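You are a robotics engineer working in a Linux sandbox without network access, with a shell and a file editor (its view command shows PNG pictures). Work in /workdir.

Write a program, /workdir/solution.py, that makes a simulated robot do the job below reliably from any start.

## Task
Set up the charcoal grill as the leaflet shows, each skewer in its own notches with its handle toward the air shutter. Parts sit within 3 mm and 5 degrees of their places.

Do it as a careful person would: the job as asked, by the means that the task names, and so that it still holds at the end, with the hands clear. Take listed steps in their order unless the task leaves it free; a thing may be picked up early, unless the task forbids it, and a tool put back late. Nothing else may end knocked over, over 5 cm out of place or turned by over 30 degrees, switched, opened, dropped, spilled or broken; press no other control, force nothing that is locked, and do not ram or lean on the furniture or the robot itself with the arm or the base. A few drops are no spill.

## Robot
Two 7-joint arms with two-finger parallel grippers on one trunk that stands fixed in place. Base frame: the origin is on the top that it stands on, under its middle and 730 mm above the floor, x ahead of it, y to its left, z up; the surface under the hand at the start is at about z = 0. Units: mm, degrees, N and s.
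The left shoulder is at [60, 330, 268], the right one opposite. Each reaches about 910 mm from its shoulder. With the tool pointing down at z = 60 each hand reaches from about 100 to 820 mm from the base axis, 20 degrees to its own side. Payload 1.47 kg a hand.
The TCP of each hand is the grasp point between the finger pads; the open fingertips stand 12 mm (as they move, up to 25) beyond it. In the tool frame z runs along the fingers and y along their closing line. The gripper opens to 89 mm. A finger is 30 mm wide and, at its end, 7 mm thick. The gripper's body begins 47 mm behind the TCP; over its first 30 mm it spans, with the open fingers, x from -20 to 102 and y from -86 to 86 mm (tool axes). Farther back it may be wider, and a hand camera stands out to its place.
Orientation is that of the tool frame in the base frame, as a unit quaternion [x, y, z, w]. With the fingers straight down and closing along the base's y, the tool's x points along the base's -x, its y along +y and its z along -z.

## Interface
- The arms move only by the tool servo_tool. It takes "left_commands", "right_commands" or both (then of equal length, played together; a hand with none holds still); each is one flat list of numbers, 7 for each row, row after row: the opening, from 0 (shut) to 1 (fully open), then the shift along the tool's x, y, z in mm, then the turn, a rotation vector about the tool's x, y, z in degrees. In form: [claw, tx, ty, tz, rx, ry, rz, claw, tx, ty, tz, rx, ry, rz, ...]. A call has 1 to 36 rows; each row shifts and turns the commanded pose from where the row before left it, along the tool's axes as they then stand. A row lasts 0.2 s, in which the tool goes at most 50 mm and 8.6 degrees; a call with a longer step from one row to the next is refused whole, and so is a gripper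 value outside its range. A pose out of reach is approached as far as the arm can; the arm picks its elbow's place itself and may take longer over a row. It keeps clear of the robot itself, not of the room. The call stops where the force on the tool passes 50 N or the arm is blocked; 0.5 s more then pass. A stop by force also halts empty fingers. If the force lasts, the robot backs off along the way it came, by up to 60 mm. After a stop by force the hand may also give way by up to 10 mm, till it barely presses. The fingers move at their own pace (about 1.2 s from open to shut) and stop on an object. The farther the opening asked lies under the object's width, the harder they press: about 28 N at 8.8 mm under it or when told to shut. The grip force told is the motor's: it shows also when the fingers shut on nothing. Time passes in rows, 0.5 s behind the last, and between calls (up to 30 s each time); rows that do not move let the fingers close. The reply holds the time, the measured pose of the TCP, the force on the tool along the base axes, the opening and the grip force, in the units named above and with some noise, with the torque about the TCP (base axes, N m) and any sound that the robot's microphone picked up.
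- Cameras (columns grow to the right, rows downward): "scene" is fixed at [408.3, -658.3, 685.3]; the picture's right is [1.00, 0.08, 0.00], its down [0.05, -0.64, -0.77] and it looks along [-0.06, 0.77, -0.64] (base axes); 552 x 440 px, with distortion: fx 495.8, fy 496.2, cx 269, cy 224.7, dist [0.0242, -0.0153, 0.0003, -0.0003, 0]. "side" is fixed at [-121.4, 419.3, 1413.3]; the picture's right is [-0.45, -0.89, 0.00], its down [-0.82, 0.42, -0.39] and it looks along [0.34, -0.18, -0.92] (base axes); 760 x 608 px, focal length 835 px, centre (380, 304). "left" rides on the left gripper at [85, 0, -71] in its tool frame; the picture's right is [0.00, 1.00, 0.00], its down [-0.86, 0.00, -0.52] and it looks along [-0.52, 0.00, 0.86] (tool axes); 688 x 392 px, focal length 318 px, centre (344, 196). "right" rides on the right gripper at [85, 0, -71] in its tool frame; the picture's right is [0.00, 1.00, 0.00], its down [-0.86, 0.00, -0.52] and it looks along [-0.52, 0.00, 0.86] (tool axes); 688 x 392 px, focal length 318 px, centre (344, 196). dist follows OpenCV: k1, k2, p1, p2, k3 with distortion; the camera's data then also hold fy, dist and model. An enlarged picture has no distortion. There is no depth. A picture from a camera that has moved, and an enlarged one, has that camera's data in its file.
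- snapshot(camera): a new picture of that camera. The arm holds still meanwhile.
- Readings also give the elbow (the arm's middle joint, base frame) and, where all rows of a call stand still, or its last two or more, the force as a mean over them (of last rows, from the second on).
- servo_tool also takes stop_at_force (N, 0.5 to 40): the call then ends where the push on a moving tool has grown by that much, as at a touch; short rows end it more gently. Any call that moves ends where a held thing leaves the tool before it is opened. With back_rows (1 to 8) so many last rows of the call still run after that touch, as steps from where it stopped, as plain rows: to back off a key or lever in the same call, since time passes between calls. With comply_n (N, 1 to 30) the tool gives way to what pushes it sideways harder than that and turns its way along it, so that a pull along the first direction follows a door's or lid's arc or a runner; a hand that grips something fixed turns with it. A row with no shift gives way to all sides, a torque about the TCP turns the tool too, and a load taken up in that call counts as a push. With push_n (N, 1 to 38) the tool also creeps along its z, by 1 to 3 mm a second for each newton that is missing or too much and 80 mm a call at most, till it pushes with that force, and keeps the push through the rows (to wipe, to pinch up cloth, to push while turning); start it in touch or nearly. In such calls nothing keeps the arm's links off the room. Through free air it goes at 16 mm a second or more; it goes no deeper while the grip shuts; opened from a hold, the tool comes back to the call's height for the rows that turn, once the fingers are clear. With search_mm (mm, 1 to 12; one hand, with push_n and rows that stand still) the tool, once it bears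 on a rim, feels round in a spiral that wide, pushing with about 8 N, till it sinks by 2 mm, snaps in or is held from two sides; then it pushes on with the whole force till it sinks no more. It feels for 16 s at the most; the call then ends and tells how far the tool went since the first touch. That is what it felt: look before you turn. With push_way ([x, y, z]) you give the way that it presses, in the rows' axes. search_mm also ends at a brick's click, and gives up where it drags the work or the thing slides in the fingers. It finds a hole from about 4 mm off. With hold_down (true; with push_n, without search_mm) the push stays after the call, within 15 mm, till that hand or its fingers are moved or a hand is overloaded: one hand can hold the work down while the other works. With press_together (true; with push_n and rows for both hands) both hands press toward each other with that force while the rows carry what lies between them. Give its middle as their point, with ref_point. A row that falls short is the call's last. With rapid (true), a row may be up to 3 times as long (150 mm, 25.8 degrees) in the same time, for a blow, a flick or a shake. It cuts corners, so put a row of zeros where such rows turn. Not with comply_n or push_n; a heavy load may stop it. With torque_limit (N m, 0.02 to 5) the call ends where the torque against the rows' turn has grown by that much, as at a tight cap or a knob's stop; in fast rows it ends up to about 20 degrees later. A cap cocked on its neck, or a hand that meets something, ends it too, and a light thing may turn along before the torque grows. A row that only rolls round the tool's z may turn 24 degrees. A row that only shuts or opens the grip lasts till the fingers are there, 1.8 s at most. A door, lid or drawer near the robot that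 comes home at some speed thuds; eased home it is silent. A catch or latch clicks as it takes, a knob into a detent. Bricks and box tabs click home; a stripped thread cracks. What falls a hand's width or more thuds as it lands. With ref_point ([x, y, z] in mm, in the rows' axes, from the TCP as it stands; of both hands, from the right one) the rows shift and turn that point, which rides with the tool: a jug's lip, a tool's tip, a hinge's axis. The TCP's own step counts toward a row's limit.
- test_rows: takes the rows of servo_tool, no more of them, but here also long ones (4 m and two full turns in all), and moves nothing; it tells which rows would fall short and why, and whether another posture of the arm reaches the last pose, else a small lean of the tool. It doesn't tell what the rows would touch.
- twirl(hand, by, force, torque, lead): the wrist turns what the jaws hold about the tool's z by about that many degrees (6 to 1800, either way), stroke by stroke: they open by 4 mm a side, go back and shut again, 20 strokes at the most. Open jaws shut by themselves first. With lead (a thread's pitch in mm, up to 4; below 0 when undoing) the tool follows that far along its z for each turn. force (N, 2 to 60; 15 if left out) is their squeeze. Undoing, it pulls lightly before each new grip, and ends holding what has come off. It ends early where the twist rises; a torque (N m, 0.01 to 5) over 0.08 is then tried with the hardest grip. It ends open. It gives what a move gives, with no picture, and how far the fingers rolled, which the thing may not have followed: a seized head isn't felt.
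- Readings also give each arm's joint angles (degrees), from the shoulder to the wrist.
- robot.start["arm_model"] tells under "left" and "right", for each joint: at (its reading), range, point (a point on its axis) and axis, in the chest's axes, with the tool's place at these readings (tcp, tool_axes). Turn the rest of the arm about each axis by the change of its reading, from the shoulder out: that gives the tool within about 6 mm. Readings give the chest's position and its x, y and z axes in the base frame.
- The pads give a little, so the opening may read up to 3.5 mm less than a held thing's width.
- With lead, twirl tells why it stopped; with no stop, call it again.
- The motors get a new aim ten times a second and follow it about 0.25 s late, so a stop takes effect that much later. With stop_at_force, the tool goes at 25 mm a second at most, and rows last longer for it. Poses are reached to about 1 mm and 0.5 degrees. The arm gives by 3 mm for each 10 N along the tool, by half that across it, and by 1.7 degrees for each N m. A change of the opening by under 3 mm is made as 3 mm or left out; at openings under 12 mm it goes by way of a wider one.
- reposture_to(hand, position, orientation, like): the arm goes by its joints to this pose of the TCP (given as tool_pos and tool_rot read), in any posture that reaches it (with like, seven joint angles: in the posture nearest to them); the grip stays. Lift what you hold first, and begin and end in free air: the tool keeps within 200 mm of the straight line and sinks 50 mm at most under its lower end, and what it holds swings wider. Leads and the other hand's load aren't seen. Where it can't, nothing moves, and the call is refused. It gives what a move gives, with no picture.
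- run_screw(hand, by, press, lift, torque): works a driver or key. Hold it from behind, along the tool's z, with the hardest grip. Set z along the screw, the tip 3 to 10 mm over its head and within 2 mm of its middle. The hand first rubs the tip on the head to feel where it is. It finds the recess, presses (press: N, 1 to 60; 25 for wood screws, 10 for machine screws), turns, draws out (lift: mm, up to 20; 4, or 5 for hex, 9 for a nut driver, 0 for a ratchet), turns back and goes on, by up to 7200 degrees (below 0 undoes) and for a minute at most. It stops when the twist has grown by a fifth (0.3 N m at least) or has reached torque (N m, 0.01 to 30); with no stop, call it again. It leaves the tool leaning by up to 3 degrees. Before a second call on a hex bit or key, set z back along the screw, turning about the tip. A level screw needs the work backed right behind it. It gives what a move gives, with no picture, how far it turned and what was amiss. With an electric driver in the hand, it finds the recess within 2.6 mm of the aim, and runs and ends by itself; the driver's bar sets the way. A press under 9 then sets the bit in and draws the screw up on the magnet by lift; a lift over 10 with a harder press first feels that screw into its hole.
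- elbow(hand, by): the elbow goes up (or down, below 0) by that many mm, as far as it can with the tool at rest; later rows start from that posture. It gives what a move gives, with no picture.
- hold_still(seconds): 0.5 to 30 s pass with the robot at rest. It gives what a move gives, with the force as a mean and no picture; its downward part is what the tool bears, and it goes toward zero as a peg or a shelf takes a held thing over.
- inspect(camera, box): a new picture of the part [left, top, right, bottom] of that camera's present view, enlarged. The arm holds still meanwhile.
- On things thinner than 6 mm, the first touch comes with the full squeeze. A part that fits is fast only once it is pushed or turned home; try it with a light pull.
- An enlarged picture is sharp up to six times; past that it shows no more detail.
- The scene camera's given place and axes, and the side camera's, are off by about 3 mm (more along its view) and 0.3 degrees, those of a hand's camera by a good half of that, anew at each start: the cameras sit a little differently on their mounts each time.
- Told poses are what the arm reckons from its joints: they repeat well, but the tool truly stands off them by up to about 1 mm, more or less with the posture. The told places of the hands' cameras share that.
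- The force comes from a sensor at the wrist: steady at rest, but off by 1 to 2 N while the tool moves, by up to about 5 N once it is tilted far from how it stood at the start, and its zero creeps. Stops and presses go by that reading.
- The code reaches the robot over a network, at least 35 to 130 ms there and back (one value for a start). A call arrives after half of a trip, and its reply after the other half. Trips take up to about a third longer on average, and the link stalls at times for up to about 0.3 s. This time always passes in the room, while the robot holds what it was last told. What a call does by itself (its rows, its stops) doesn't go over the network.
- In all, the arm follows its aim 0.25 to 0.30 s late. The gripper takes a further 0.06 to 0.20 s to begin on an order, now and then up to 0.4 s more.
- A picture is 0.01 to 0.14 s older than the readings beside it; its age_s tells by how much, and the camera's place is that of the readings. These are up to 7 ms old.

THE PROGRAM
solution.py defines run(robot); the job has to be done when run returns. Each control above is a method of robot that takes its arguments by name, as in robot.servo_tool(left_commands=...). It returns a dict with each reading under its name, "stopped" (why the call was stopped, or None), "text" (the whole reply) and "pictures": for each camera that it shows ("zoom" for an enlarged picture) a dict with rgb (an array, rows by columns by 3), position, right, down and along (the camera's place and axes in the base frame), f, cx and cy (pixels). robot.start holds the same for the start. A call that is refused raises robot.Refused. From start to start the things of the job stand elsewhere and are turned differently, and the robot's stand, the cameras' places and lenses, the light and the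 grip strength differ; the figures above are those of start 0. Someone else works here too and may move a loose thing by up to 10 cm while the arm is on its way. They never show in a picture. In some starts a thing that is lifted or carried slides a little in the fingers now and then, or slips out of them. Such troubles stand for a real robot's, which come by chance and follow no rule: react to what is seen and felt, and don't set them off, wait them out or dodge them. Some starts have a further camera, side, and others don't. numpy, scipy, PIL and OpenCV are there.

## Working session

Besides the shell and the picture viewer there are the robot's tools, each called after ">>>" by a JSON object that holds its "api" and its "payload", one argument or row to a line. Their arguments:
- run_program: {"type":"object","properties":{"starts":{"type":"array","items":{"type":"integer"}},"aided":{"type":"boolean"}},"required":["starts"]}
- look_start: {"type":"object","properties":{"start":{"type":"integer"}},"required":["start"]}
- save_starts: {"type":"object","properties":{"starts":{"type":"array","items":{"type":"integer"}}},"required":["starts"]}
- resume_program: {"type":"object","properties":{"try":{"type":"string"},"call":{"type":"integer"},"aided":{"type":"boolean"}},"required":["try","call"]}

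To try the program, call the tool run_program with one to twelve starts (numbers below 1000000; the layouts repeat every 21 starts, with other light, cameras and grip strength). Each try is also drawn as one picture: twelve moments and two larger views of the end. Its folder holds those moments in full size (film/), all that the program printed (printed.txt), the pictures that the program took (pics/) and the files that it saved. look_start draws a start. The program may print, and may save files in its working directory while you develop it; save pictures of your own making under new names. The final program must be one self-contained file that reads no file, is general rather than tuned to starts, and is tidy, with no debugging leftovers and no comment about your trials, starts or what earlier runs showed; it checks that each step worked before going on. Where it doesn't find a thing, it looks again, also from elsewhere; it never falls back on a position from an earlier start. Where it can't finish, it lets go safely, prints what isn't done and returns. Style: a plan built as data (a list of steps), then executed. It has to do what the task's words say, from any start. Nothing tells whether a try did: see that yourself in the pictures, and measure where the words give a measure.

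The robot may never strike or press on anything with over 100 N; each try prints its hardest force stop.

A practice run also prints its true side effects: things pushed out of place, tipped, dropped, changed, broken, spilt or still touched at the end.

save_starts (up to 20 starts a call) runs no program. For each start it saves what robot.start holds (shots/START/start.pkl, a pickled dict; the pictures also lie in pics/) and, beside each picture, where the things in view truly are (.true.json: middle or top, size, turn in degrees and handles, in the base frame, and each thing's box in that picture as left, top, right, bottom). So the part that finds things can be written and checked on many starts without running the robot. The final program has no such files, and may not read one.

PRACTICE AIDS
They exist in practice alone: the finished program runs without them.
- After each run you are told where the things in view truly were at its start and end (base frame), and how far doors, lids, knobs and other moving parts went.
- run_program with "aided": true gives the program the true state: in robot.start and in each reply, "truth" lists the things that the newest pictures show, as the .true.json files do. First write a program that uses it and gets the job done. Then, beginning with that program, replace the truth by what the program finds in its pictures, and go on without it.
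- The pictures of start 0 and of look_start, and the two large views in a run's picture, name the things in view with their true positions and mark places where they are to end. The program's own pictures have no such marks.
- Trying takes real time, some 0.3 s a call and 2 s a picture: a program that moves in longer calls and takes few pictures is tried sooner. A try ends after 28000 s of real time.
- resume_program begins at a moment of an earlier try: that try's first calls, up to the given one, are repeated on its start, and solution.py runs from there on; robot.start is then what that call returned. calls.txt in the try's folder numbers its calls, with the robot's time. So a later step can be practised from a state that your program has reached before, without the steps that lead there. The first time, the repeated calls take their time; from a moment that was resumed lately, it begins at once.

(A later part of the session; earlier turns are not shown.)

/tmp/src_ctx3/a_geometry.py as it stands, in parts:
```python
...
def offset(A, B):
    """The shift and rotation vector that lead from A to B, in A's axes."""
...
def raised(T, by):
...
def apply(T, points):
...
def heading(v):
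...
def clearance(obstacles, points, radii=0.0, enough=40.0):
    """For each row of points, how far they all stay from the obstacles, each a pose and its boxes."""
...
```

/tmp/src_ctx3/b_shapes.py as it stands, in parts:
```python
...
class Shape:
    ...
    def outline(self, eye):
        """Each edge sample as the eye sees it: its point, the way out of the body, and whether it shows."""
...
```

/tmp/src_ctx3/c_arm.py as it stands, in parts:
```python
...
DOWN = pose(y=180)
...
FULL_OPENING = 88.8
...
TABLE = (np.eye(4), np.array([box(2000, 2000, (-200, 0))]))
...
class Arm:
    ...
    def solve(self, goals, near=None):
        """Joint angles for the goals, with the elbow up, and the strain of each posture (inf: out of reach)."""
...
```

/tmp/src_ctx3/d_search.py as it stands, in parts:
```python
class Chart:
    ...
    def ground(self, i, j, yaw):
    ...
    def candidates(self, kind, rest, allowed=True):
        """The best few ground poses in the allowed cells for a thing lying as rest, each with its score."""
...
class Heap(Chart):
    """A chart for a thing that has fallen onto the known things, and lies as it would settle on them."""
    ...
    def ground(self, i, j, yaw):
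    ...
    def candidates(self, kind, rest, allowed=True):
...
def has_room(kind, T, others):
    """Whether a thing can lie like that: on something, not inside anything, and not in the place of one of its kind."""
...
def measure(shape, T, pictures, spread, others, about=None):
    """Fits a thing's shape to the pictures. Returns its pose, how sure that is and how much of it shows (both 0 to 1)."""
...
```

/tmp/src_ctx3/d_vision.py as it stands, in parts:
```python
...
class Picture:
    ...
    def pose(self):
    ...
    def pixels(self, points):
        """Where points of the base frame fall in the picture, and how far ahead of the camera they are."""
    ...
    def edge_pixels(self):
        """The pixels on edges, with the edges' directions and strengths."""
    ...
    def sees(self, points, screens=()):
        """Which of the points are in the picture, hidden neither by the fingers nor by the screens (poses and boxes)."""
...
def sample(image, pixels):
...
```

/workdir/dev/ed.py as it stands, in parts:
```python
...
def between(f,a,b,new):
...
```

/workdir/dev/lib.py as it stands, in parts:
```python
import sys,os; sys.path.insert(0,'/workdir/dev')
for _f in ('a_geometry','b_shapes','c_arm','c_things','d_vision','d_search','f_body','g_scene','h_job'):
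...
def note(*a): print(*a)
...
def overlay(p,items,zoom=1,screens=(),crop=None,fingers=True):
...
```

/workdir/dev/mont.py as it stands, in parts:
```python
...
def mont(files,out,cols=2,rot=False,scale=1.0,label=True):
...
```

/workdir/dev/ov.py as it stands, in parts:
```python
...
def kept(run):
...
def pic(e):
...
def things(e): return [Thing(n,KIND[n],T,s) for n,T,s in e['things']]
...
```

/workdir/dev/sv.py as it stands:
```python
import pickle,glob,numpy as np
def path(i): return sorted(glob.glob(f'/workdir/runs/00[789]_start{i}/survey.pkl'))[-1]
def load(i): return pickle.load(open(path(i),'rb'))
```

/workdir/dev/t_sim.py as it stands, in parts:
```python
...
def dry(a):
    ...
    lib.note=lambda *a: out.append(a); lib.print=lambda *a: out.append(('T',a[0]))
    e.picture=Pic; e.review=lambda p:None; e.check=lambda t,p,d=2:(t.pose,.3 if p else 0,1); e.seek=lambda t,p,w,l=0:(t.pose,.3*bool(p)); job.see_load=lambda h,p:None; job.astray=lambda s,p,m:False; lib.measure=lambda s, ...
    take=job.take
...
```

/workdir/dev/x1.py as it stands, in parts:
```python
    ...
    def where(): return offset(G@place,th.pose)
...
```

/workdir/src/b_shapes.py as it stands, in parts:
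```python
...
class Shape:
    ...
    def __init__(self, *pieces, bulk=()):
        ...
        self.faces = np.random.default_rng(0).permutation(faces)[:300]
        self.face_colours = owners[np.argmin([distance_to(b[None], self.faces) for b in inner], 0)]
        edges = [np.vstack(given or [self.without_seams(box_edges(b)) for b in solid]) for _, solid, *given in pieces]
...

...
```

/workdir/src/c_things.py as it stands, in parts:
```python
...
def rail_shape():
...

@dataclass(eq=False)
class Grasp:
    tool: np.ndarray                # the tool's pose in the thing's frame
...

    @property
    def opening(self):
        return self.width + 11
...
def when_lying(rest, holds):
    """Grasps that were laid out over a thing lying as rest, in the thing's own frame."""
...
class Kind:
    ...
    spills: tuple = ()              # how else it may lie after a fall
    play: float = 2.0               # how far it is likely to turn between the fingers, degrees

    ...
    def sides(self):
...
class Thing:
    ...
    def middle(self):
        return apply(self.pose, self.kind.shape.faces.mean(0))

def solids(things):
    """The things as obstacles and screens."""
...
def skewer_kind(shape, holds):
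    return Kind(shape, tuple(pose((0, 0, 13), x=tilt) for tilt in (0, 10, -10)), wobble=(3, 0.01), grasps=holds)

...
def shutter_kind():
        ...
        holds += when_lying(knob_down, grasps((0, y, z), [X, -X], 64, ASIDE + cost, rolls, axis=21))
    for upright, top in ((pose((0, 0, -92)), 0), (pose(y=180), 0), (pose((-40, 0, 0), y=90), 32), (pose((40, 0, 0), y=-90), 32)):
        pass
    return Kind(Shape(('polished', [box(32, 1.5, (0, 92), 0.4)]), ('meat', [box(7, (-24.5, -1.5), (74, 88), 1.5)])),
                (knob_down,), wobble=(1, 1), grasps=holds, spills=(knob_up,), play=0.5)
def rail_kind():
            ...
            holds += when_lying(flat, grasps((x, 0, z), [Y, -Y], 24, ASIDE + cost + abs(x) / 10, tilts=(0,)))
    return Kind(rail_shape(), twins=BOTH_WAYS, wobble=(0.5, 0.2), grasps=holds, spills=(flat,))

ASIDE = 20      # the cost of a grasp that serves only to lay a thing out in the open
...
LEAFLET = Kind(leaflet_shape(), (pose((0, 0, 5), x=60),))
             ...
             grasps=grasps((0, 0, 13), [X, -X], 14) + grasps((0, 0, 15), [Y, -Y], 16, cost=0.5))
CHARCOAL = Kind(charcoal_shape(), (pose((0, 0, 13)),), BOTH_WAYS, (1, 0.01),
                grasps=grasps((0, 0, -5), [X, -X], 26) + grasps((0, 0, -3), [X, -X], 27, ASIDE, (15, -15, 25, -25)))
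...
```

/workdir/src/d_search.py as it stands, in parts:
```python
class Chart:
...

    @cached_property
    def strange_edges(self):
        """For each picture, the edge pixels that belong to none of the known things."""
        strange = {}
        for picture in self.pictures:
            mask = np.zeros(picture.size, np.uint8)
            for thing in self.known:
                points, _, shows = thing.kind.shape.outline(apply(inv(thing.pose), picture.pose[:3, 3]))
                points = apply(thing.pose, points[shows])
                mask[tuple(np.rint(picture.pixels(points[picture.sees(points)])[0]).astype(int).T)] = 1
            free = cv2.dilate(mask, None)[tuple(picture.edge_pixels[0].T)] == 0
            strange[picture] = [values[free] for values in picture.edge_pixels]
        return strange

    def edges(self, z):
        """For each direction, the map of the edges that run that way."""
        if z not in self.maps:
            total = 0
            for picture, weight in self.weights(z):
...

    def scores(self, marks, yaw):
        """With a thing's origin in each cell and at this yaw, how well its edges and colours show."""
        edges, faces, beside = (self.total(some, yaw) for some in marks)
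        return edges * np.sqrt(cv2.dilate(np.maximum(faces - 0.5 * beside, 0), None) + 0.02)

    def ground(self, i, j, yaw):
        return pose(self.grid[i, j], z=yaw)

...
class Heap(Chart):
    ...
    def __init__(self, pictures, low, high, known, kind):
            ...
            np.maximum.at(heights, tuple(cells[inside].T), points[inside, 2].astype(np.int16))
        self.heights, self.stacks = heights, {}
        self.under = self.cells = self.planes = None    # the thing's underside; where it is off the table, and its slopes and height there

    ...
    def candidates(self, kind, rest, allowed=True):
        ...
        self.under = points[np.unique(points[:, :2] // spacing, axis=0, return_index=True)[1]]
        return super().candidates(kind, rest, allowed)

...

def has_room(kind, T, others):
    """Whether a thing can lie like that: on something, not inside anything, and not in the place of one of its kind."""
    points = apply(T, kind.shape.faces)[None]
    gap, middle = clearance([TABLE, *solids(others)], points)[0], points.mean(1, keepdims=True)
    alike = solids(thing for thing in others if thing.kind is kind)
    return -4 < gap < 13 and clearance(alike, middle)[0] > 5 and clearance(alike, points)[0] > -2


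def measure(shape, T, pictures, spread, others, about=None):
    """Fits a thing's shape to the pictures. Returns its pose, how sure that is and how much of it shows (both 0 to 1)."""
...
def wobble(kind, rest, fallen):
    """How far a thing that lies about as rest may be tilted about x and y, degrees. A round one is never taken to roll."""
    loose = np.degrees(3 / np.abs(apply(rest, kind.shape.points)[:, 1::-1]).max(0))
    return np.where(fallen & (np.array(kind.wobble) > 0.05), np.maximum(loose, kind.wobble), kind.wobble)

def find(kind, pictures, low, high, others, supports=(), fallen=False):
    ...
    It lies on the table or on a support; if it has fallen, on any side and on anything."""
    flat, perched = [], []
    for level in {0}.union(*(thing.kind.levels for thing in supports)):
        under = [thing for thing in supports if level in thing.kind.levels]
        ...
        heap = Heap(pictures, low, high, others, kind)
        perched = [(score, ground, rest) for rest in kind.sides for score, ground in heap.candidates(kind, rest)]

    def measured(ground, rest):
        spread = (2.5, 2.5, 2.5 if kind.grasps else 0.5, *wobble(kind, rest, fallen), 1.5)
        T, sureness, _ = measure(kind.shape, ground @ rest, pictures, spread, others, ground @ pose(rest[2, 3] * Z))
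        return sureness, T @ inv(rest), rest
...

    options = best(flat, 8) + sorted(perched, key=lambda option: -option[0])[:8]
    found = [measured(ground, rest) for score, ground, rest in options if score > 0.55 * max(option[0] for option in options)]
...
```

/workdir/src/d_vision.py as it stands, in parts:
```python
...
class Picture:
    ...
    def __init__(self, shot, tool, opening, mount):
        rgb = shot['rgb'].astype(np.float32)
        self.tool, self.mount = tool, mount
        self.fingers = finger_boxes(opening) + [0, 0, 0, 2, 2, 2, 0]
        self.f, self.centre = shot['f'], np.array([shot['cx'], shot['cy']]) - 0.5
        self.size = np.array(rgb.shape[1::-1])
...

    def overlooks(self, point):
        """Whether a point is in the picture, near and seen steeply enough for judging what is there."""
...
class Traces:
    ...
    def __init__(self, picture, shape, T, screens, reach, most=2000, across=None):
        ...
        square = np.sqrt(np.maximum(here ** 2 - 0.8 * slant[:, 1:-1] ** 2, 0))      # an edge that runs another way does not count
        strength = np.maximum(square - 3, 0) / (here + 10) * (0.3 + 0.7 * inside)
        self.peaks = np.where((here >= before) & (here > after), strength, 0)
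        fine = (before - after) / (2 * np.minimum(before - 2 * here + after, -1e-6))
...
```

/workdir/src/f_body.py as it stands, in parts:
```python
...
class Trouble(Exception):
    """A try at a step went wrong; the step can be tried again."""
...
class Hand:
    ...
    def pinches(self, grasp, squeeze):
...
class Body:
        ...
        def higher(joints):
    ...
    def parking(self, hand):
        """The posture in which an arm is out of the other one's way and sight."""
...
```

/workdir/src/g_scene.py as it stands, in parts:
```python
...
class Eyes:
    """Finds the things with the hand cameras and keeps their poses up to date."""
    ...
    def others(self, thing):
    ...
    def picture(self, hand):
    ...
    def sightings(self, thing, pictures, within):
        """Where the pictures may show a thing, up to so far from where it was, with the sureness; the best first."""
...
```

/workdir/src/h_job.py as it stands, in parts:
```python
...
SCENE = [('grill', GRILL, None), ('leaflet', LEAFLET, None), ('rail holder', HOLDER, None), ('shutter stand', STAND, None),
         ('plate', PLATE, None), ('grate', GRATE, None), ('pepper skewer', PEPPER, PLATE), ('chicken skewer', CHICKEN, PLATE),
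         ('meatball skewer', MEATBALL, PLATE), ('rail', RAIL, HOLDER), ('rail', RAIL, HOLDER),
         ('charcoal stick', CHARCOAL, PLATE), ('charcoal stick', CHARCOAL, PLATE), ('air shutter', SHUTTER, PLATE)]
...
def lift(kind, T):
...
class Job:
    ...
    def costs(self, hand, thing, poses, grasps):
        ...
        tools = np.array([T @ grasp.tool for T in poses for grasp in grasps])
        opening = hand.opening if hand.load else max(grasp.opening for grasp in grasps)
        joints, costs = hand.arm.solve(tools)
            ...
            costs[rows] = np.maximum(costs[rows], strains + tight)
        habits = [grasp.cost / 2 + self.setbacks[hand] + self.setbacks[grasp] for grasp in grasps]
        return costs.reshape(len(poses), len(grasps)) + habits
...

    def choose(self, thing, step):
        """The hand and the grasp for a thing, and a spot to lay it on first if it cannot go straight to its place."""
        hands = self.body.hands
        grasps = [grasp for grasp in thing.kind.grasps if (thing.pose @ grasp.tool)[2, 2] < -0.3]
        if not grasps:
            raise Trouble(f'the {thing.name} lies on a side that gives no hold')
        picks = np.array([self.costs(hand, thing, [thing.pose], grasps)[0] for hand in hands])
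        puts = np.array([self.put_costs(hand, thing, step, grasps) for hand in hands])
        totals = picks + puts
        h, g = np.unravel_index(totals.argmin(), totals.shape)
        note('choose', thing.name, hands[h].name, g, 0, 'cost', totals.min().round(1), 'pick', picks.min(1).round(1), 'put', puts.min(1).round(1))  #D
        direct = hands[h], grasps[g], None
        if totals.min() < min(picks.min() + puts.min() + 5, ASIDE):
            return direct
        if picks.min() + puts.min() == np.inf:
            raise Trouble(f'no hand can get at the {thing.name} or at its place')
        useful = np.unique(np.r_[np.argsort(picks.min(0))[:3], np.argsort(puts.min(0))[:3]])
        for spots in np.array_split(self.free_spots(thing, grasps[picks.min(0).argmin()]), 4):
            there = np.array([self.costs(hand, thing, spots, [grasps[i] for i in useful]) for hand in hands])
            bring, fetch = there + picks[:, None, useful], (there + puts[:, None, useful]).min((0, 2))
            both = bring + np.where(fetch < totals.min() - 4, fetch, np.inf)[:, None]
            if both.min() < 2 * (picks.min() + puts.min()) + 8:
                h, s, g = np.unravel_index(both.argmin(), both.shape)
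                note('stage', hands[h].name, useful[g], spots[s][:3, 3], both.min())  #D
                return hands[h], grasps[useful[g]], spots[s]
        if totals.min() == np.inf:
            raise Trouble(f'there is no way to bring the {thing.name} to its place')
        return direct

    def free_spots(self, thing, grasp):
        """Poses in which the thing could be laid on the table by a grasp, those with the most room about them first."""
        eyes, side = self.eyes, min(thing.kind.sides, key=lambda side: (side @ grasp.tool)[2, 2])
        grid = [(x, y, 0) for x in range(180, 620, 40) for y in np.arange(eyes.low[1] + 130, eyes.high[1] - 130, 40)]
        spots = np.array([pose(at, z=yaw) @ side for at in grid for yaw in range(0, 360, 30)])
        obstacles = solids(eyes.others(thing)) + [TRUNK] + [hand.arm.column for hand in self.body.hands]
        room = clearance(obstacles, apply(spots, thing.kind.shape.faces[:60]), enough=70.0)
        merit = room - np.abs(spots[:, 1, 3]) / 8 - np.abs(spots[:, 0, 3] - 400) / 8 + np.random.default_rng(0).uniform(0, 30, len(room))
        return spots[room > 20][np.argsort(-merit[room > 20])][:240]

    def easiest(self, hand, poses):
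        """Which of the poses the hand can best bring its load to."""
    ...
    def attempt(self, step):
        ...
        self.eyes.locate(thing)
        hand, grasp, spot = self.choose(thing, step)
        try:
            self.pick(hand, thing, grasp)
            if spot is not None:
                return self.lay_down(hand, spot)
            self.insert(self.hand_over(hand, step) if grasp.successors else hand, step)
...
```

```bash
cd /workdir; cat > /tmp/e2.py <<'EOF'
import sys; sys.path.insert(0,'/workdir/dev'); from ed import *
sub('things','''    for upright, top in ((pose((0, 0, -92)), 0), (pose(y=180), 0), (pose((-40, 0, 0), y=90), 32), (pose((40, 0, 0), y=-90), 32)):
        pass
''','''    for x, z, turn in ((24, 92, 0), (-24, 92, 0), (0, 0, 180), (-32, 40, 90), (32, 40, -90)):
        holds += pinches((x, 0, z), turn, 3)
''')
sub('things','''@dataclass(eq=False)
class Kind:''','''def pinches(point, turn, thickness):
    """Grasps by the faces at a point of a flat thing's rim, which is on top once the thing is turned so far about y."""
    holds = grasps((0, 0, -12), [Y, -Y], thickness, ASIDE, tilts=(0, 25, -25)) + grasps((0, 0, -6), [Y, -Y], thickness, ASIDE + 6, tilts=(0,))
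    return when_lying(pose(y=turn) @ inv(pose(point)), holds)


@dataclass(eq=False)
class Kind:''')
sub('things','''    @property
    def tall(self):''','''    @cached_property
    def leans(self):
        """How it may stand against something, steeply tilted from one of its sides."""
        leans = []
        for side, axis, way in itertools.product(self.sides, (0,) if self.round else (0, 1), (1, -1)):
            length = np.ptp(apply(side, self.shape.points)[:, 1 - axis])
            for tilt in np.arange(38, 91, np.clip(1600 / length, 12, 25)):
                T = pose((0, 0, 0), *np.roll((way * tilt, 0), axis)) @ side
                if all(norm(T[2, :3] - (U @ twin)[2, :3]) > 0.15 for U in (*self.sides, *leans) for twin in self.twins):
                    leans.append(self.grounded(T))
        return leans

    def grounded(self, T):
        """The pose, turned as T, in which the thing touches the ground and has its middle over the origin."""
        return pose(-np.r_[apply(T, self.shape.middle)[:2], apply(T, self.shape.points)[:, 2].min()]) @ T

    @property
    def tall(self):''')
sub('things','''    play: float = 2.0 ''','''    round: bool = False             # it looks the same however it has rolled about y
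    play: float = 2.0 ''')
sub('things','''apply(self.pose, self.kind.shape.faces.mean(0))''','''apply(self.pose, self.kind.shape.middle)''')
sub('shapes','''        self.face_colours =''','''        self.middle = self.faces.mean(0)
        self.face_colours =''')
sub('things','wobble=(3, 0.01), grasps=holds)','wobble=(3, 0.01), grasps=holds, round=True)')
sub('things','BOTH_WAYS, (1, 0.01),','BOTH_WAYS, (1, 0.01), round=True,')
sub('things','''    return Kind(rail_shape(),''','''    for x, (z, turn) in itertools.product((30, -30, 100, -100), ((24, 0), (0, 180))):
        holds += pinches((x, 0, z), turn, 6)
    return Kind(rail_shape(),''')
# vision
sub('vision','''        self.tool, self.mount = tool, mount
''','''        self.tool, self.mount = tool, mount
        self.novelty = np.ones(rgb.shape[:2], np.float32)       # how much an edge counts in each pixel
''')
sub('vision','''    def overlooks(self, point):''','''    def without(self, things):
        """A copy in which the edges of the things count little."""
        rest, blank = copy.copy(self), np.ones(self.novelty.shape, np.uint8)
        for thing in things:
            points, _, shows = thing.kind.shape.outline(apply(inv(thing.pose), self.pose[:3, 3]))
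            points = apply(thing.pose, points[shows])
            columns, rows = np.rint(self.pixels(points[self.sees(points)])[0]).astype(int).T
            blank[rows, columns] = 0
        rest.novelty = np.clip(cv2.distanceTransform(blank, cv2.DIST_L2, 3) / 2 - 0.5, 0.3, 1)
        return rest

    def overlooks(self, point):''')
sub('vision','''(0.3 + 0.7 * inside)
''','''(0.3 + 0.7 * inside) * sample(picture.novelty, lines[:, 3:-3])
''')
between('search','''            mask = np.zeros(picture.size, np.uint8)''','''            strange[picture] =''','''            free = picture.without(self.known).novelty.T[tuple(picture.edge_pixels[0].T)] > 0.4
''')
between('search','''    def scores(self, marks, yaw):
        rows, columns = self.grid.shape[:2]
        corners''','''    def ground(self, i, j, yaw):
        along''','''    def settled(self, below):
        """The cells in which the thing lies on something, with its slopes and height there."""
        cells = np.nonzero((below.max(0) > 5) & (below.max(0) < 150))
        below = below[(slice(None), *cells)]
        slopes = np.array(list(itertools.product(*[np.arange(-int(reach / 15), int(reach / 15) + 1) * 8 / reach
                                                   for reach in np.abs(self.under[:, :2]).max(0)])))
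        lifts = np.array([(below - (self.under @ [*slope, 1]).astype(np.int16)[:, None]).max(0) for slope in slopes])
        best = (lifts + 10 * norm(slopes, axis=1)[:, None]).argmin(0)
        return cells, np.c_[slopes[best], lifts[best, np.arange(len(best))]]

    def propped(self, below):
        """Likewise for a thing that stands on its lowest edge, against something higher."""
        feet = below[self.under[:, 2] < self.under[:, 2].min() + 6].min(0)
        cells = np.nonzero((feet < 120) & (cv2.dilate(below.max(0), np.ones((5, 5))) > feet + 12))
        return cells, np.outer(feet[cells], Z)

    def scores(self, marks, yaw):
        rows, columns = self.grid.shape[:2]
        corners = np.rint(self.under[:, :2] @ pose(z=-yaw)[:2, :2] / self.CELL).astype(int) + self.margin
        below = np.array([self.heights[i:i + rows, j:j + columns] for i, j in corners])
        self.cells, planes = self.propped(below) if self.steep else self.settled(below)
        self.planes = np.zeros((rows, columns, 3))
        self.planes[self.cells] = planes
        return super().scores(marks, yaw)

''')
sub('search','''        self.heights, self.stacks = heights, {}
''','''        self.heights, self.stacks, self.steep = heights, {}, False
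''')
sub('search','''        return super().candidates(kind, rest, allowed)''','''        self.steep = not any(rest is side for side in kind.sides)
        return super().candidates(kind, rest, allowed)''')
between('search','def has_room','def measure','''def has_room(kind, T, others):
    """Whether a thing can lie like that: on something, not inside anything, and not in the place of one of its kind."""
    points = apply(T, kind.shape.faces)[None]
    bearers, alike = (solids(filter(test, others)) for test in (lambda o: o.kind is not LEAFLET, lambda o: o.kind is kind))
    return (clearance([TABLE, *solids(others)], points)[0] > -4 and clearance([TABLE, *bearers], points)[0] < 13
            and clearance(alike, points.mean(1, keepdims=True))[0] > 5 and clearance(alike, points)[0] > -2)


''')
sub('search','''    """How far a thing that lies about as rest may be tilted about x and y, degrees. A round one is never taken to roll."""''','''    """How far a thing that lies about as rest may be tilted about x and y, degrees."""''')
sub('search','''np.where(fallen & (np.array(kind.wobble) > 0.05), np.maximum''','''np.where([fallen, fallen and not kind.round], np.maximum''')
sub('search','''    flat, perched = [], []
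''','''    flat, heaped = [], []
''')
sub('search','''        perched = [(score, ground, rest) for rest in kind.sides for score, ground in heap.candidates(kind, rest)]
''','''        for rests in (kind.sides, kind.leans):
            options = [(score, ground, rest) for rest in rests for score, ground in heap.candidates(kind, rest)]
            heaped += sorted(options, key=lambda option: -option[0])[:8]
        pictures = [picture.without(others) for picture in pictures]
''')
sub('search','''best(flat, 8) + sorted(perched, key=lambda option: -option[0])[:8]''','''best(flat, 8) + heaped''')
sub('search','''ground @ pose(rest[2, 3] * Z))''','''ground @ pose(apply(rest, kind.shape.middle) * Z))''')
# choosing
between('job','''        opening = hand.opening if hand.load else''','''        habits =''','''        holding = np.array([hand.opening if hand.load else grasp.opening for grasp in grasps] * len(poses))
        joints, costs = hand.arm.solve(tools)
        for share, openings in ((0, holding), (0.5, holding), (1, np.full(len(tools), FULL_OPENING))):
            for opening in np.unique(openings[costs < np.inf]):
                rows = np.flatnonzero((costs < np.inf) & (openings == opening))
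                joints[rows], strains = hand.arm.solve(raised(tools[rows], share * lift(thing.kind, poses[0])), joints[rows])
                gaps = body.gaps(hand, joints[rows], opening, body.parking(other), [thing]).T
                tight = np.where((gaps > [0.5, 0, 28]).all(1), ((np.maximum([6, 0, 70] - gaps, 0) / [3, 1, 15]) ** 2).sum(1), np.inf)
                costs[rows] = np.maximum(costs[rows], strains + tight)
''')
between('job','    def choose(self','        grid = [(x, y, 0)','''    def choose(self, thing, step):
        """The hand and the grasp for a thing, and spots to lay it on first if it cannot go straight to its place."""
        hands, grasps = self.body.hands, thing.kind.grasps

        def from_above(T):
            return np.array([0 if (T @ grasp.tool)[2, 2] < -0.3 else np.inf for grasp in grasps])

        def cheapest(costs):
            h, g = np.unravel_index(costs.argmin(), costs.shape)
            return hands[h], grasps[g]

        picks = np.array([self.costs(hand, thing, [thing.pose], grasps)[0] for hand in hands]) + from_above(thing.pose)
        puts = np.array([self.put_costs(hand, thing, step, grasps) for hand in hands])
        if picks.min() + puts.min() == np.inf:
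            raise Trouble(f'no hand can get at the {thing.name} or at its place')
        direct = picks + puts
        note('choose', thing.name, cheapest(direct)[0].name, direct.min(0).argmin(), 0, 'cost', direct.min().round(1), 'pick', picks.min(1).round(1), 'put', puts.min(1).round(1))  #D
        if direct.min() < min(picks.min() + (puts + from_above(thing.pose)).min() + 5, ASIDE):
            return *cheapest(direct), []
        free = self.free_spots(thing, cheapest(picks)[1])
        puts += from_above(free[0])
        useful = np.unique(np.r_[np.argsort(picks.min(0))[:3], np.argsort(puts.min(0))[:3]])
        for spots in np.array_split(free, 4):
            there = np.array([self.costs(hand, thing, spots, [grasps[i] for i in useful]) for hand in hands])
            bring, fetch = there + picks[:, None, useful], (there + puts[:, None, useful]).min((0, 2))
            both = bring + np.where(fetch < direct.min() - 4, fetch, np.inf)[:, None]
            if both.min() < 2 * (picks.min() + puts.min()) + 8:
                h, s, g = np.unravel_index(both.argmin(), both.shape)
                note('stage', hands[h].name, useful[g], spots[s][:3, 3], both.min())  #D
                return hands[h], grasps[useful[g]], [spots[s]]
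        return (*cheapest(direct), []) if direct.min() < np.inf else (*cheapest(picks), free)

    def free_spots(self, thing, grasp):
        """Poses in which the thing could be let go on the table, those with the most room about them first.

        If the grasp suits none of its sides, it is set down as it hangs."""
        eyes, side = self.eyes, min(thing.kind.sides, key=lambda side: (side @ grasp.tool)[2, 2])
        if (side @ grasp.tool)[2, 2] > -0.75:
            side = thing.kind.grounded(DOWN @ inv(grasp.tool))
''')
sub('job','''        hand, grasp, spot = self.choose(thing, step)''','''        hand, grasp, spots = self.choose(thing, step)''')
sub('job','''            if spot is not None:
                return self.lay_down(hand, spot)''','''            if len(spots):
                return self.lay_down(hand, self.easiest(hand, spots))''')
EOF
python3 /tmp/e2.py; cat dev/t_find.py; ls /tmp/*.py | head -50; cat > /tmp/k.py <<'EOF'
from lib import *
for n,k,_ in SCENE:
    if k.grasps: print(n,len(k.grasps),len(k.leans))
EOF
cp /tmp/k.py dev/k.py; dev/py dev/k.py; (dev/py dev/t_sim.py 0 1 2 3 4:100 5:101 6:102 & dev/py dev/t_sim.py 7 8 9 10 11:103 12:104 13:105; wait)
```

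```text
from lib import *
import lib
mounts=pickle.load(open('dev/mounts.pkl','rb'))
def tp(t):
    n=t['name']; c=t['centre']; B=pose(c,z=t['yaw']); G=pose([*c[:2],0],z=t['yaw'])
    if 'grill' in n: return G@pose([0,4,0])
    if 'leaflet' in n: return G@pose([0,-96.5,5],x=60)
    if n in('rail holder','shutter stand','skewer plate'): return G
    if 'grate' in n: return B@pose([0,0,-16])
    if 'rail' in n: return B@pose([0,0,-12])
    if 'shutter' in n: return pose(c,x=73,z=t['yaw'])@pose([0,11.5,-46])
    if 'charc' in n: return B@pose(z=90)
    return B@pose([0,14,0])
ORDER=[('clay table grill',GRILL),('leaflet',LEAFLET),('rail holder',HOLDER),('shutter stand',STAND),('skewer plate',PLATE),('iron fire grate',GRATE),('pepper skewer',PEPPER),('chicken skewer',CHICKEN),('meatball skewer',MEATBALL),('notched rail',RAIL),('notched rail',RAIL),('charcoal stick',CHARCOAL),('charcoal stick',CHARCOAL),('air shutter',SHUTTER)]
def err(K,T,ts):
    e=[offset(tp(t)@S,T) for t in ts for S in (K.twins if 'skewer' not in t['name'][5:] else (AS_IS,pose([0,-28,0],z=180)))]; e=min(e,key=lambda o:norm(o[:3])+abs(o[5])+abs(o[4])); return norm(e[:3]),max(abs(e[5]),abs(e[4]))
def test(i,ps,tru):
    t0=time.time(); known=[]; out=[]; items=[]
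    ends=table_ends(ps)
    for k,(n,K) in enumerate(ORDER):
        lib.DEBUG=[0]
        T,s=(find(K,ps,(20,ends[0]+20),(705,ends[1]-20),known,known if K.grasps else ())+[(None,0)])[0]
        if T is None: out.append(f'{n[:7]} NONE!!'); continue
        e=err(K,T,tru[n]); bad=e[0]>6 or e[1]>4
        alt=[a*c/(c+15)*b**.5 for a,c,b,_,F in lib.DEBUG[1:] if not any(norm(offset(T@S,F)[:3])<12 and norm(offset(T@S,F)[3:])<15 for S in K.twins)]
        out.append(f'{n[:4]} {100*s:.0f}/{100*max(alt+[0]):.0f}'+(f' BAD({e[0]:.0f},{e[1]:.0f})' if bad else f'~{e[0]:.0f}' if e[0]>2.5 else ''))
        known.append(Thing(n,K,T)); items.append((K.shape,T))
    print(i,f'{time.time()-t0:.0f}s',*ends,' '.join(out),flush=True)
    mont([overlay(p,items) for p in ps],f'v/f{i}.png',2)
if __name__=='__main__':
  for i in map(int,sys.argv[1:]):
    d=sv.load(i); ps=pictures(d,mounts[i],('overview',))
    tru=dict(d['truth']); tru['clay table grill']=[t for p in ps for t in p.truth if 'grill' in t['name']][:1]
    test(i,ps,tru)
/tmp/a.py
/tmp/b.py
/tmp/e.py
/tmp/e1.py
/tmp/e2.py
/tmp/e3.py
/tmp/e4.py
/tmp/e5.py
/tmp/g.py
/tmp/t.py
/tmp/t1.py
/tmp/t2.py
/tmp/t3.py
/tmp/t4.py
/tmp/t5.py
/tmp/tail.py
/tmp/tl.py
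/tmp/z.py
/tmp/z2.py
grate 20 9
pepper skewer 100 10
chicken skewer 100 10
meatball skewer 100 10
rail 130 20
rail 130 20
charcoal stick 50 3
charcoal stick 50 3
air shutter 125 24Traceback (most recent call last):
  File "/workdir/dev/t_sim.py", line 47, in <module>
    for a in sys.argv[1:]: dry(a)
                           ~~~^^^
  File "/workdir/dev/t_sim.py", line 42, in dry
    job.carry_out(PLAN)
    ~~~~~~~~~~~~~^^^^^^
  File "/workdir/src/h_job.py", line 392, in carry_out
    self.attempt(step)
    ~~~~~~~~~~~~^^^^^^
  File "/workdir/src/h_job.py", line 382, in attempt
    pictures = self.verify(step, fresh=True)
  File "/workdir/src/h_job.py", line 359, in verify
    pictures = eyes.aligned(pictures, self.grill)
  File "/workdir/src/g_scene.py", line 102, in aligned
    picture.tool = thing.pose @ inv(T) @ picture.tool
                                         ^^^^^^^^^^^^
AttributeError: 'Pic' object has no attribute 'tool'
Traceback (most recent call last):
  File "/workdir/dev/t_sim.py", line 47, in <module>
    for a in sys.argv[1:]: dry(a)
                           ~~~^^^
  File "/workdir/dev/t_sim.py", line 42, in dry
    job.carry_out(PLAN)
    ~~~~~~~~~~~~~^^^^^^
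  File "/workdir/src/h_job.py", line 392, in carry_out
    self.attempt(step)
    ~~~~~~~~~~~~^^^^^^
  File "/workdir/src/h_job.py", line 382, in attempt
    pictures = self.verify(step, fresh=True)
  File "/workdir/src/h_job.py", line 359, in verify
    pictures = eyes.aligned(pictures, self.grill)
  File "/workdir/src/g_scene.py", line 102, in aligned
    picture.tool = thing.pose @ inv(T) @ picture.tool
                                         ^^^^^^^^^^^^
AttributeError: 'Pic' object has no attribute 'tool'
```

```bash
cd /workdir; grep -c "def aligned\|def leans\|def without\|def propped\|def approach" src/*.py; sed -i 's/e.picture=Pic; /e.picture=Pic; e.aligned=lambda p,t:p; /' dev/t_sim.py; (dev/py dev/t_sim.py 0 1 2 3 4:100 5:101 6:102 > /tmp/s1.txt 2>&1 & dev/py dev/t_sim.py 7 8 9 10 11:103 12:104 13:105 > /tmp/s2.txt 2>&1; wait); cat /tmp/s1.txt /tmp/s2.txt
```

```text
src/a_geometry.py:0
src/b_shapes.py:1
src/c_arm.py:0
src/c_things.py:1
src/d_search.py:1
src/d_vision.py:1
src/f_body.py:0
src/g_scene.py:1
src/h_job.py:1
0 done 9 calls 293 staged [] {} [] 17s
1 done 9 calls 325 staged ['pepp'] {} [] 19s
2 done 9 calls 313 staged ['air '] {} [] 18s
3 done 9 calls 290 staged [] {} [] 15s
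4:100 done 9 calls 419 staged ['char', 'notc'] {} [np.float64(1.7), np.float64(0.4), np.float64(0.4)] 21s
5:101 done 9 calls 394 staged ['notc'] {} [np.float64(1.4), np.float64(0.4), np.float64(0.4)] 22s
6:102 done 9 calls 356 staged ['air '] {} [np.float64(1.4), np.float64(0.4), np.float64(0.7)] 20s
7 done 9 calls 299 staged [] {} [] 17s
8 done 9 calls 299 staged ['air '] {} [] 19s
9 done 9 calls 269 staged [] {} [] 15s
10 done 9 calls 278 staged [] {} [] 14s
11:103 done 9 calls 420 staged ['air ', 'notc'] {} [np.float64(1.6), np.float64(0.5), np.float64(0.4)] 23s
12:104 done 9 calls 323 staged [] {} [np.float64(1.8), np.float64(0.4), np.float64(0.4)] 17s
13:105 done 9 calls 370 staged ['char'] {} [np.float64(1.4), np.float64(0.5), np.float64(1.0)] 21s
```

```bash
cd /workdir; ls runs | tr '\n' ' '; echo; grep -n -A7 "TROUBLE" runs/030_start9/log.txt | cut -c1-150 | head -50; echo; grep -n -A5 "TROUBLE" runs/030_start11/log.txt | cut -c1-150 | head -30
cat > dev/t_fall.py <<'EOF'
"""t_fall.py RUN INDEX WITHIN call call ... : the fallen search on recorded pictures"""
from ov import *
import lib
run,idx,within=sys.argv[1],int(sys.argv[2]),int(sys.argv[3]); K=kept(run); E=[min(K,key=lambda e:abs(e['call']-int(a))) for a in sys.argv[4:]]
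class B: things=things(E[0])
eyes=Eyes(B); eyes.low,eyes.high=E[0].get('bounds',(np.array([20,-500]),np.array([705,790]))); t=B.things[idx]; t.fallen=True
ps=[pic(e) for e in E]; t0=time.time(); S=eyes.sightings(t,ps,within)
print(t.name,'from',t.middle,f'{time.time()-t0:.0f}s')
for T,s in S[:5]: print(round(s,3),apply(T,t.kind.shape.middle),'up',T[2,:3])
mont([overlay(p,[(t.kind.shape,S[0][0])],2,solids(eyes.others(t)),(400,300)) for p in ps[:4]],'v/a.png',2)
EOF
dev/py dev/t_fall.py 032_start102 13 40 147 150; dev/py dev/t_fall.py 032_start102 13 150 153 157
```

```text
003_start0 004_start0 005_start9 006_start9 007_start0 007_start9 008_start1 008_start10 008_start11 008_start2 008_start3 008_start4 008_start5 008_start6 008_start7 008_start8 009_start12 009_start13 009_start14 009_start15 009_start16 009_start17 009_start18 009_start19 009_start20 010_start0 010_start3 011_start0 012_start0 013_start0 013_start3 014_start3 015_start3 016_start0 016_start11 016_start12 016_start16 017_start12 018_start12 019_start12 020_start12 021_start12 022_start12 023_start0 024_start12 025_start12 026_start12 027_start12 028_start12 029_start11 030_start11 030_start12 030_start16 030_start9 031_start11 032_start100 032_start101 032_start102 032_start103 
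32:[160 310s] TROUBLE the air shutter slipped out of the fingers
33-[175 337s] seen air shutter [163.5 111.3   1.2] 6.7 up [-0.01  0.96  0.28] 0.33
34-[175 337s] choose air shutter left 2 0 cost 4.3 pick [1.6 1.7] put [2.1 1.8]
35-[184 355s] from above [ 0.17  0.29 -0.26 -0.09  0.28 -0.01]
36-[188 363s] before grasp [-0.62  0.26  0.22  0.15  0.19 -0.28] 0.1
37-[190 367s] at grasp [-0.08  0.05  0.12 -0.15  0.06  0.01]
38-[193 371s] squeeze [27.2, 27.5] 64.5
39-[196 374s] in hand [0.41 0.35 0.02] 0.06 0.19 [-0.4 -0.4 -1.6]
40:[196 374s] TROUBLE the air shutter has slid in the fingers
41-[202 392s] laid [ 0.51 -0.19  0.15  0.05 -0.01 -0.06]
42-[217 418s] seen air shutter [182.  51.   2.] 59.5 up [-0.    0.95  0.3 ] 0.48
43-[217 418s] choose air shutter right 1 0 cost 4.6 pick [3.1 1.3] put [3.1 1.8]
44-[220 424s] from above [-0.2  -0.3   0.54  0.21  0.06 -0.03]
45-[224 431s] before grasp [-0.18 -0.07 -0.4   0.06  0.07 -0.07] 0.25
46-[226 435s] at grasp [-0.01  0.04  0.03  0.04  0.03  0.  ]
47-[229 439s] squeeze [27.3, 27.4] 63.9
--
86:[348 632s] TROUBLE the charcoal stick has slid in the fingers
87-[355 650s] laid [ 0.22  0.69  0.05 -0.07 -0.    0.33]
88-[364 664s] seen charcoal stick [339.3  28.4  13.9] 90.5 up [0. 0. 1.] 0.34
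89-[364 664s] choose charcoal stick right 5 0 cost 0.4 pick [1. 0.] put [1.8 0.4]
90-[373 684s] from above [-0.92  0.54  0.13  0.01 -0.    0.21]
91-[377 693s] before grasp [ 0.64 -0.43 -0.02 -0.04  0.   -0.07] 0.33
92-[382 699s] at grasp [ 0.35  0.2   0.73 -0.23  0.51  0.05]
93-[385 703s] squeeze [28.2, 28.0] 26.0
--
112:[431 776s] TROUBLE the charcoal stick slipped out of the fingers
113-[440 789s] seen charcoal stick [ 430.6 -326.6   14. ] 36.2 up [-0. -0.  1.] 0.27
114-[440 789s] seen rail [ 718.8 -369.3    3.4] 89.8 up [-0. -0.  1.] 0.1
115-[440 789s] choose charcoal stick left 6 0 cost 1.0 pick [0.2 1. ] put [0.4 1.4]
116-[449 806s] from above [-0.05  0.86 -0.03  0.03  0.    0.29]
117-[453 814s] before grasp [ 0.09 -0.02  0.03  0.07 -0.    0.12] 0.23
118-[458 820s] at grasp [ 0.53  0.03 -1.   -0.01 -0.29 -0.14]
119-[461 824s] squeeze [28.0, 27.9] 26.0
--
156:[632 1110s] TROUBLE the rail is not to be seen
157-[642 1131s] seen rail [ 718.8 -369.3    3.4] 89.8 up [-0. -0.  1.] 0.14
158-[649 1143s] seen rail [ 718.8 -369.3    3.4] 89.8 up [-0. -0.  1.] 0.09
159-[697 1222s] seen rail [ 718.8 -369.3    3.4] 89.8 up [-0. -0.  1.] 0.11
160-[704 1240s] seen rail [ 720.8 -293.     1.8] 90.4 up [-0. -0.  1.] 0.13
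161-[711 1253s] seen rail [ 720.4 -369.3    3.6] 90.4 up [-0. -0.  1.] 0.12
162-[717 1262s] seen rail [ 312.1 -189.8   17.9] 106.9 up [0. 0. 1.] 0.11
163-[728 1279s] seen rail [115.5 541.3   2.2] 90.0 up [0. 0. 1.] 0.14
164:[728 1279s] TROUBLE the rail is not to be seen
165-[739 1300s] seen rail [ 718.8 -369.3    3.4] 89.8 up [-0. -0.  1.] 0.13
166-[746 1311s] seen rail [ 718.8 -369.3    3.4] 89.8 up [-0. -0.  1.] 0.08
167-[794 1392s] seen rail [ 718.8 -369.3    3.4] 89.8 up [-0. -0.  1.] 0.15
168-[801 1410s] seen rail [ 720.1 -362.4    2.5] 89.8 up [-0. -0.  1.] 0.12
169-[807 1419s] seen rail [ 311.9 -189.    17.4] 106.9 up [-0.    0.01  1.  ] 0.09
170-[820 1440s] seen rail [719.5   2.1   1.5] 90.9 up [ 0. -0.  1.] 0.08

26:[83 166s] TROUBLE the air shutter slipped out of the fingers
27-[92 179s] seen air shutter [487.9 124.   -1.3] 17.9 up [-0.    0.96  0.29] 0.19
28-[92 179s] choose air shutter left 0 0 cost inf pick [12.2 11.2] put [inf 0.8]
29-[92 179s] stage right 23 [602.     9.89   1.4 ] 22.46
30-[100 196s] from above [ 0. -0.  0.  0. -0. -0.]
31-[104 205s] before grasp [ 0.93  0.01  0.29  0.1  -0.11 -0.02] 0.1
--
41:[149 290s] TROUBLE the air shutter has been moved
42-[165 316s] seen air shutter [604.4   9.5   0.6] -151.5 up [0.01 0.96 0.28] 0.19
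43-[165 316s] choose air shutter right 0 0 cost 6.7 pick [1.8 1.7] put [inf 2.8]
44-[175 335s] seen air shutter [604.4   9.5   0.8] -151.5 up [0.01 0.96 0.28] 0.11
45-[175 335s] from above [-0. -0.  0. -0.  0. -0.]
46-[179 344s] before grasp [-0.01  0.7  -0.11  0.57  0.01  0.01] 0.03
47:[179 344s] TROUBLE the air shutter has been moved
48-[195 370s] seen air shutter [603.2   8.   -0.7] -151.0 up [0.01 0.96 0.29] 0.19
49-[195 370s] choose air shutter right 0 0 cost 11.3 pick [2.1 3.1] put [inf 4.8]
50-[205 386s] seen air shutter [603.    7.9  -0.6] -151.2 up [0.01 0.96 0.28] 0.12
51-[205 386s] from above [ 0.  0. -0.  0. -0.  0.]
52-[209 394s] before grasp [ 1.1   1.27 -0.38  0.84  0.26 -0.11] 0.03
53:[209 394s] TROUBLE the air shutter has been moved
54-[225 420s] seen air shutter [604.    9.1  -0.4] -151.4 up [0.01 0.96 0.28] 0.19
55-[225 420s] choose air shutter right 0 0 cost 16.1 pick [2.7 4.6] put [inf 6.8]
56-[235 441s] seen air shutter [603.9   9.2  -0.2] -151.5 up [0.01 0.96 0.27] 0.1
57-[235 441s] from above [0. 0. 0. 0. 0. 0.]
58-[239 450s] before grasp [ 0.1   1.26 -0.63  0.66  0.02 -0.02] 0.03
59:[239 450s] TROUBLE the air shutter has been moved
60-[255 477s] seen air shutter [602.3   8.   -0.1] -151.6 up [0.01 0.96 0.27] 0.19
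61-[255 477s] choose air shutter right 12 0 cost 30.4 pick [3.3 6.2] put [inf 8.8]
62-[255 477s] stage left 2 [558.   166.11   1.4 ] 21.76
63-[259 486s] from above [-0.  0. -0. -0.  0.  0.]
air shutter from [506.92   7.59  15.71] 8s
0.267 [488.18  13.18  27.2 ] up [ 0.76 -0.65  0.  ]
0.261 [488.16  13.07  27.37] up [ 0.76 -0.65  0.  ]
0.191 [488.62  25.47  26.63] up [-0.76 -0.65 -0.  ]
0.19 [488.68  25.19  26.89] up [-0.76 -0.65 -0.  ]
0.1 [496.51  12.74  37.74] up [-0.36  0.93  0.  ]
air shutter from [506.92   7.59  15.71] 16s
0.052 [313.13   7.39   8.81] up [-0.01 -1.   -0.06]
0.051 [313.05   7.31   9.62] up [-0.01 -1.   -0.04]
0.051 [326.19  -9.92  24.57] up [0.02 0.95 0.3 ]
0.051 [300.93   8.12  10.02] up [-0.   -1.    0.04]
0.051 [300.81   8.2    9.05] up [ 0.01 -1.    0.07]
```

```bash
cd /workdir; dev/py dev/t_fall.py 032_start102 13 40 147 150 | head -3; cp v/a.png v/b.png; dev/py dev/ov.py 032_start102 153n 157n; grep -n "" runs/032_start102/log.txt | sed -n '30,45p' | cut -c1-140
```

```text
air shutter from [506.92   7.59  15.71] 7s
0.267 [488.18  13.18  27.2 ] up [ 0.76 -0.65  0.  ]
0.261 [488.16  13.07  27.37] up [ 0.76 -0.65  0.  ]
30:[134 257s] squeeze [24.2, 24.4] 64.1
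31:[137 260s] in hand [0.49 0.22 0.14] 0.2 0.2 [-0.8  1.5 -1.5]
32:[139 265s] STOPPED reposture_to stopped (left hand): the held thing left the tool; the commanded pose is now the measured one
33:[141 267s] squeeze [20.2, 20.5] 0.0
34:[141 267s] TROUBLE the air shutter slipped out of the fingers
35:[150 279s] seen air shutter [495.6 -25.7  36.9] -179.4 up [0.37 0.93 0.  ] 0.12
36:[157 291s] seen air shutter [346.1   7.7   9.4] 89.7 up [-0.04 -1.    0.  ] 0.09
37:[202 364s] seen air shutter [ 344.5 -137.1    9.5] 89.3 up [ 0.   -1.    0.02] 0.13
38:[208 403s] seen air shutter [ 345.2 -138.3   14.8] -90.0 up [-0.06  0.97  0.25] 0.14
39:[215 415s] seen air shutter [ 345.3 -137.6    5.8] 89.4 up [-0.   -1.    0.02] 0.13
40:[228 441s] seen air shutter [551.5 243.6 114.3] 176.3 up [-0.38  0.92  0.05] 0.13
41:[234 451s] seen air shutter [569.9 463.9 114.2] -1.0 up [0.35 0.94 0.05] 0.11
42:[234 451s] choose air shutter left 1 0 cost 3.8 pick [1.6 2.1] put [2.2 2.4]
43:[239 461s] seen air shutter [ 230.3 -135.5   10.8] 91.5 up [0.03 0.97 0.25] 0.17
44:[239 461s] from above [  -2.57  -32.33  110.3     2.64 -172.82  -44.69]
45:[239 461s] TROUBLE the air shutter or something beside it has been moved
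```

View /workdir/v/b.png

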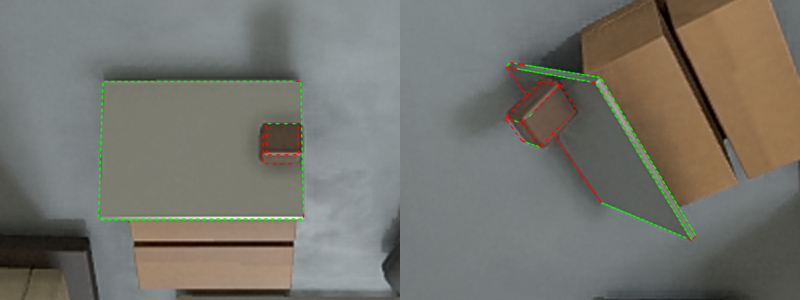

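View /workdir/v/a.png

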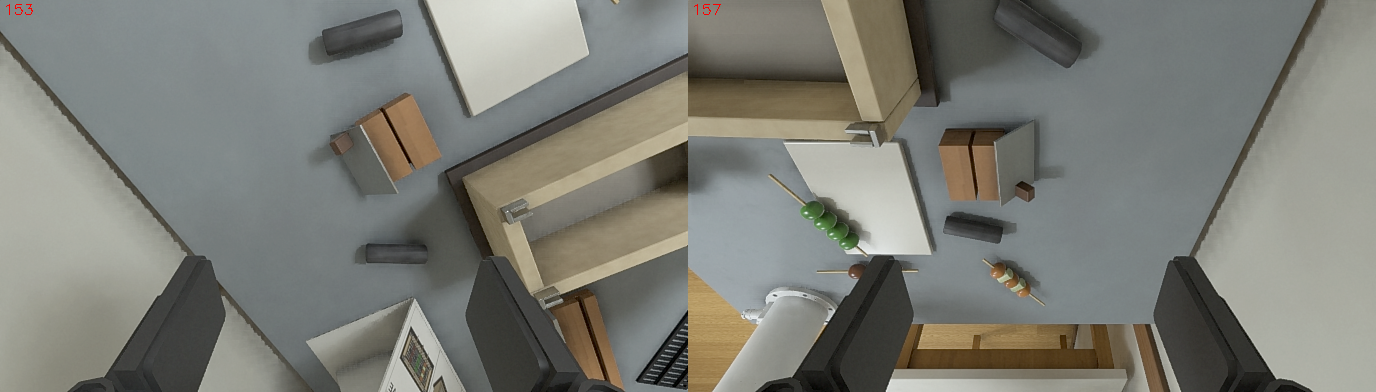

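```bash
cd /workdir; cat > dev/t_rank.py <<'EOF'
from ov import *
K=kept('032_start102'); at=lambda c:min(K,key=lambda e:abs(e['call']-c))
class B: things=things(at(147))
eyes=Eyes(B); eyes.low,eyes.high=at(147)['bounds']; t=B.things[13]; t.fallen=True; oth=eyes.others(t)
T=eyes.sightings(t,[pic(at(147)),pic(at(150))],40)[0][0]; m=apply(T,t.kind.shape.middle)
ps=[pic(at(153)),pic(at(157))]
print('true fit',measure(t.kind.shape,T,ps,(2,2,2,2,2,2),oth)[1],measure(t.kind.shape,T,[p.without(oth) for p in ps],(2,2,2,2,2,2),oth)[1])
lo,hi=np.maximum(m[:2]-245,eyes.low),np.minimum(m[:2]+245,eyes.high)
heap=Heap(ps,lo,hi,oth,t.kind)
for rests in (t.kind.sides,t.kind.leans):
    o=sorted([(s,g,r) for r in rests for s,g in heap.candidates(t.kind,r)],key=lambda o:-o[0])
    for i,(s,g,r) in enumerate(o):
        U=g@r; d=norm(apply(U,t.kind.shape.middle)-m); a=norm(offset(T,U)[3:])
        if i<6 or d<15 and a<40: print(i,round(s,3),apply(U,t.kind.shape.middle),U[2,:3],round(d),round(a),has_room(t.kind,U,oth))
    print()
for o in oth: print(o.name,o.pose[:3,3].round(),round(heading(o.pose[:,0])),end='; ')
EOF
dev/py dev/t_rank.py
```

```text
true fit 0.21219148532960186 0.19609235184862997
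0 0.125 [471.53  18.26  42.64] [ 0. -1.  0.] 23 180 True
1 0.115 [370.14  81.64 113.53] [ 0.   -0.89 -0.46] 161 58 True
2 0.114 [388.57  20.54  31.53] [ 0.   -0.89 -0.46] 100 113 True
3 0.113 [489.19  -0.81  42.64] [ 0. -1.  0.] 21 95 True
4 0.112 [517.79   7.83  22.53] [ 0.   -0.89 -0.46] 30 92 True
5 0.109 [352.57  12.54  24.5 ] [ 0.   -0.94 -0.33] 136 109 True

0 0.263 [491.18  32.18  32.05] [0.62 0.75 0.23] 20 171 True
1 0.242 [491.18   8.18  21.76] [ 0.62 -0.79  0.  ] 8 12 False
2 0.224 [491.18  20.18  31.61] [-0.62  0.75  0.23] 9 170 False
3 0.212 [483.18  36.18  39.72] [ 0.    0.78 -0.62] 27 172 True
4 0.212 [491.18  24.18  21.32] [-0.62 -0.79  0.  ] 13 180 False
5 0.209 [567.18 240.18  21.76] [ 0.62 -0.79  0.  ] 240 85 False
53 0.158 [483.18  16.18  29.8 ] [ 0.89 -0.45  0.  ] 6 13 True

grill [257. 173.  -0.] 178; leaflet [531. 459.   5.] -92; rail holder [337. 491.   0.] 89; shutter stand [444.  15.   1.] 90; plate [276. -64.  -0.] 90; grate [155. 554.  -1.] 49; pepper skewer [220. -90.  24.] -156; chicken skewer [ 470. -233.   16.] 37; meatball skewer [ 243. -206.   15.] -89; rail [361. 493.   8.] 88; rail [451. 494.   1.] 89; charcoal stick [ 420. -105.   15.] 74; charcoal stick [512. 160.  16.] 59; 
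```

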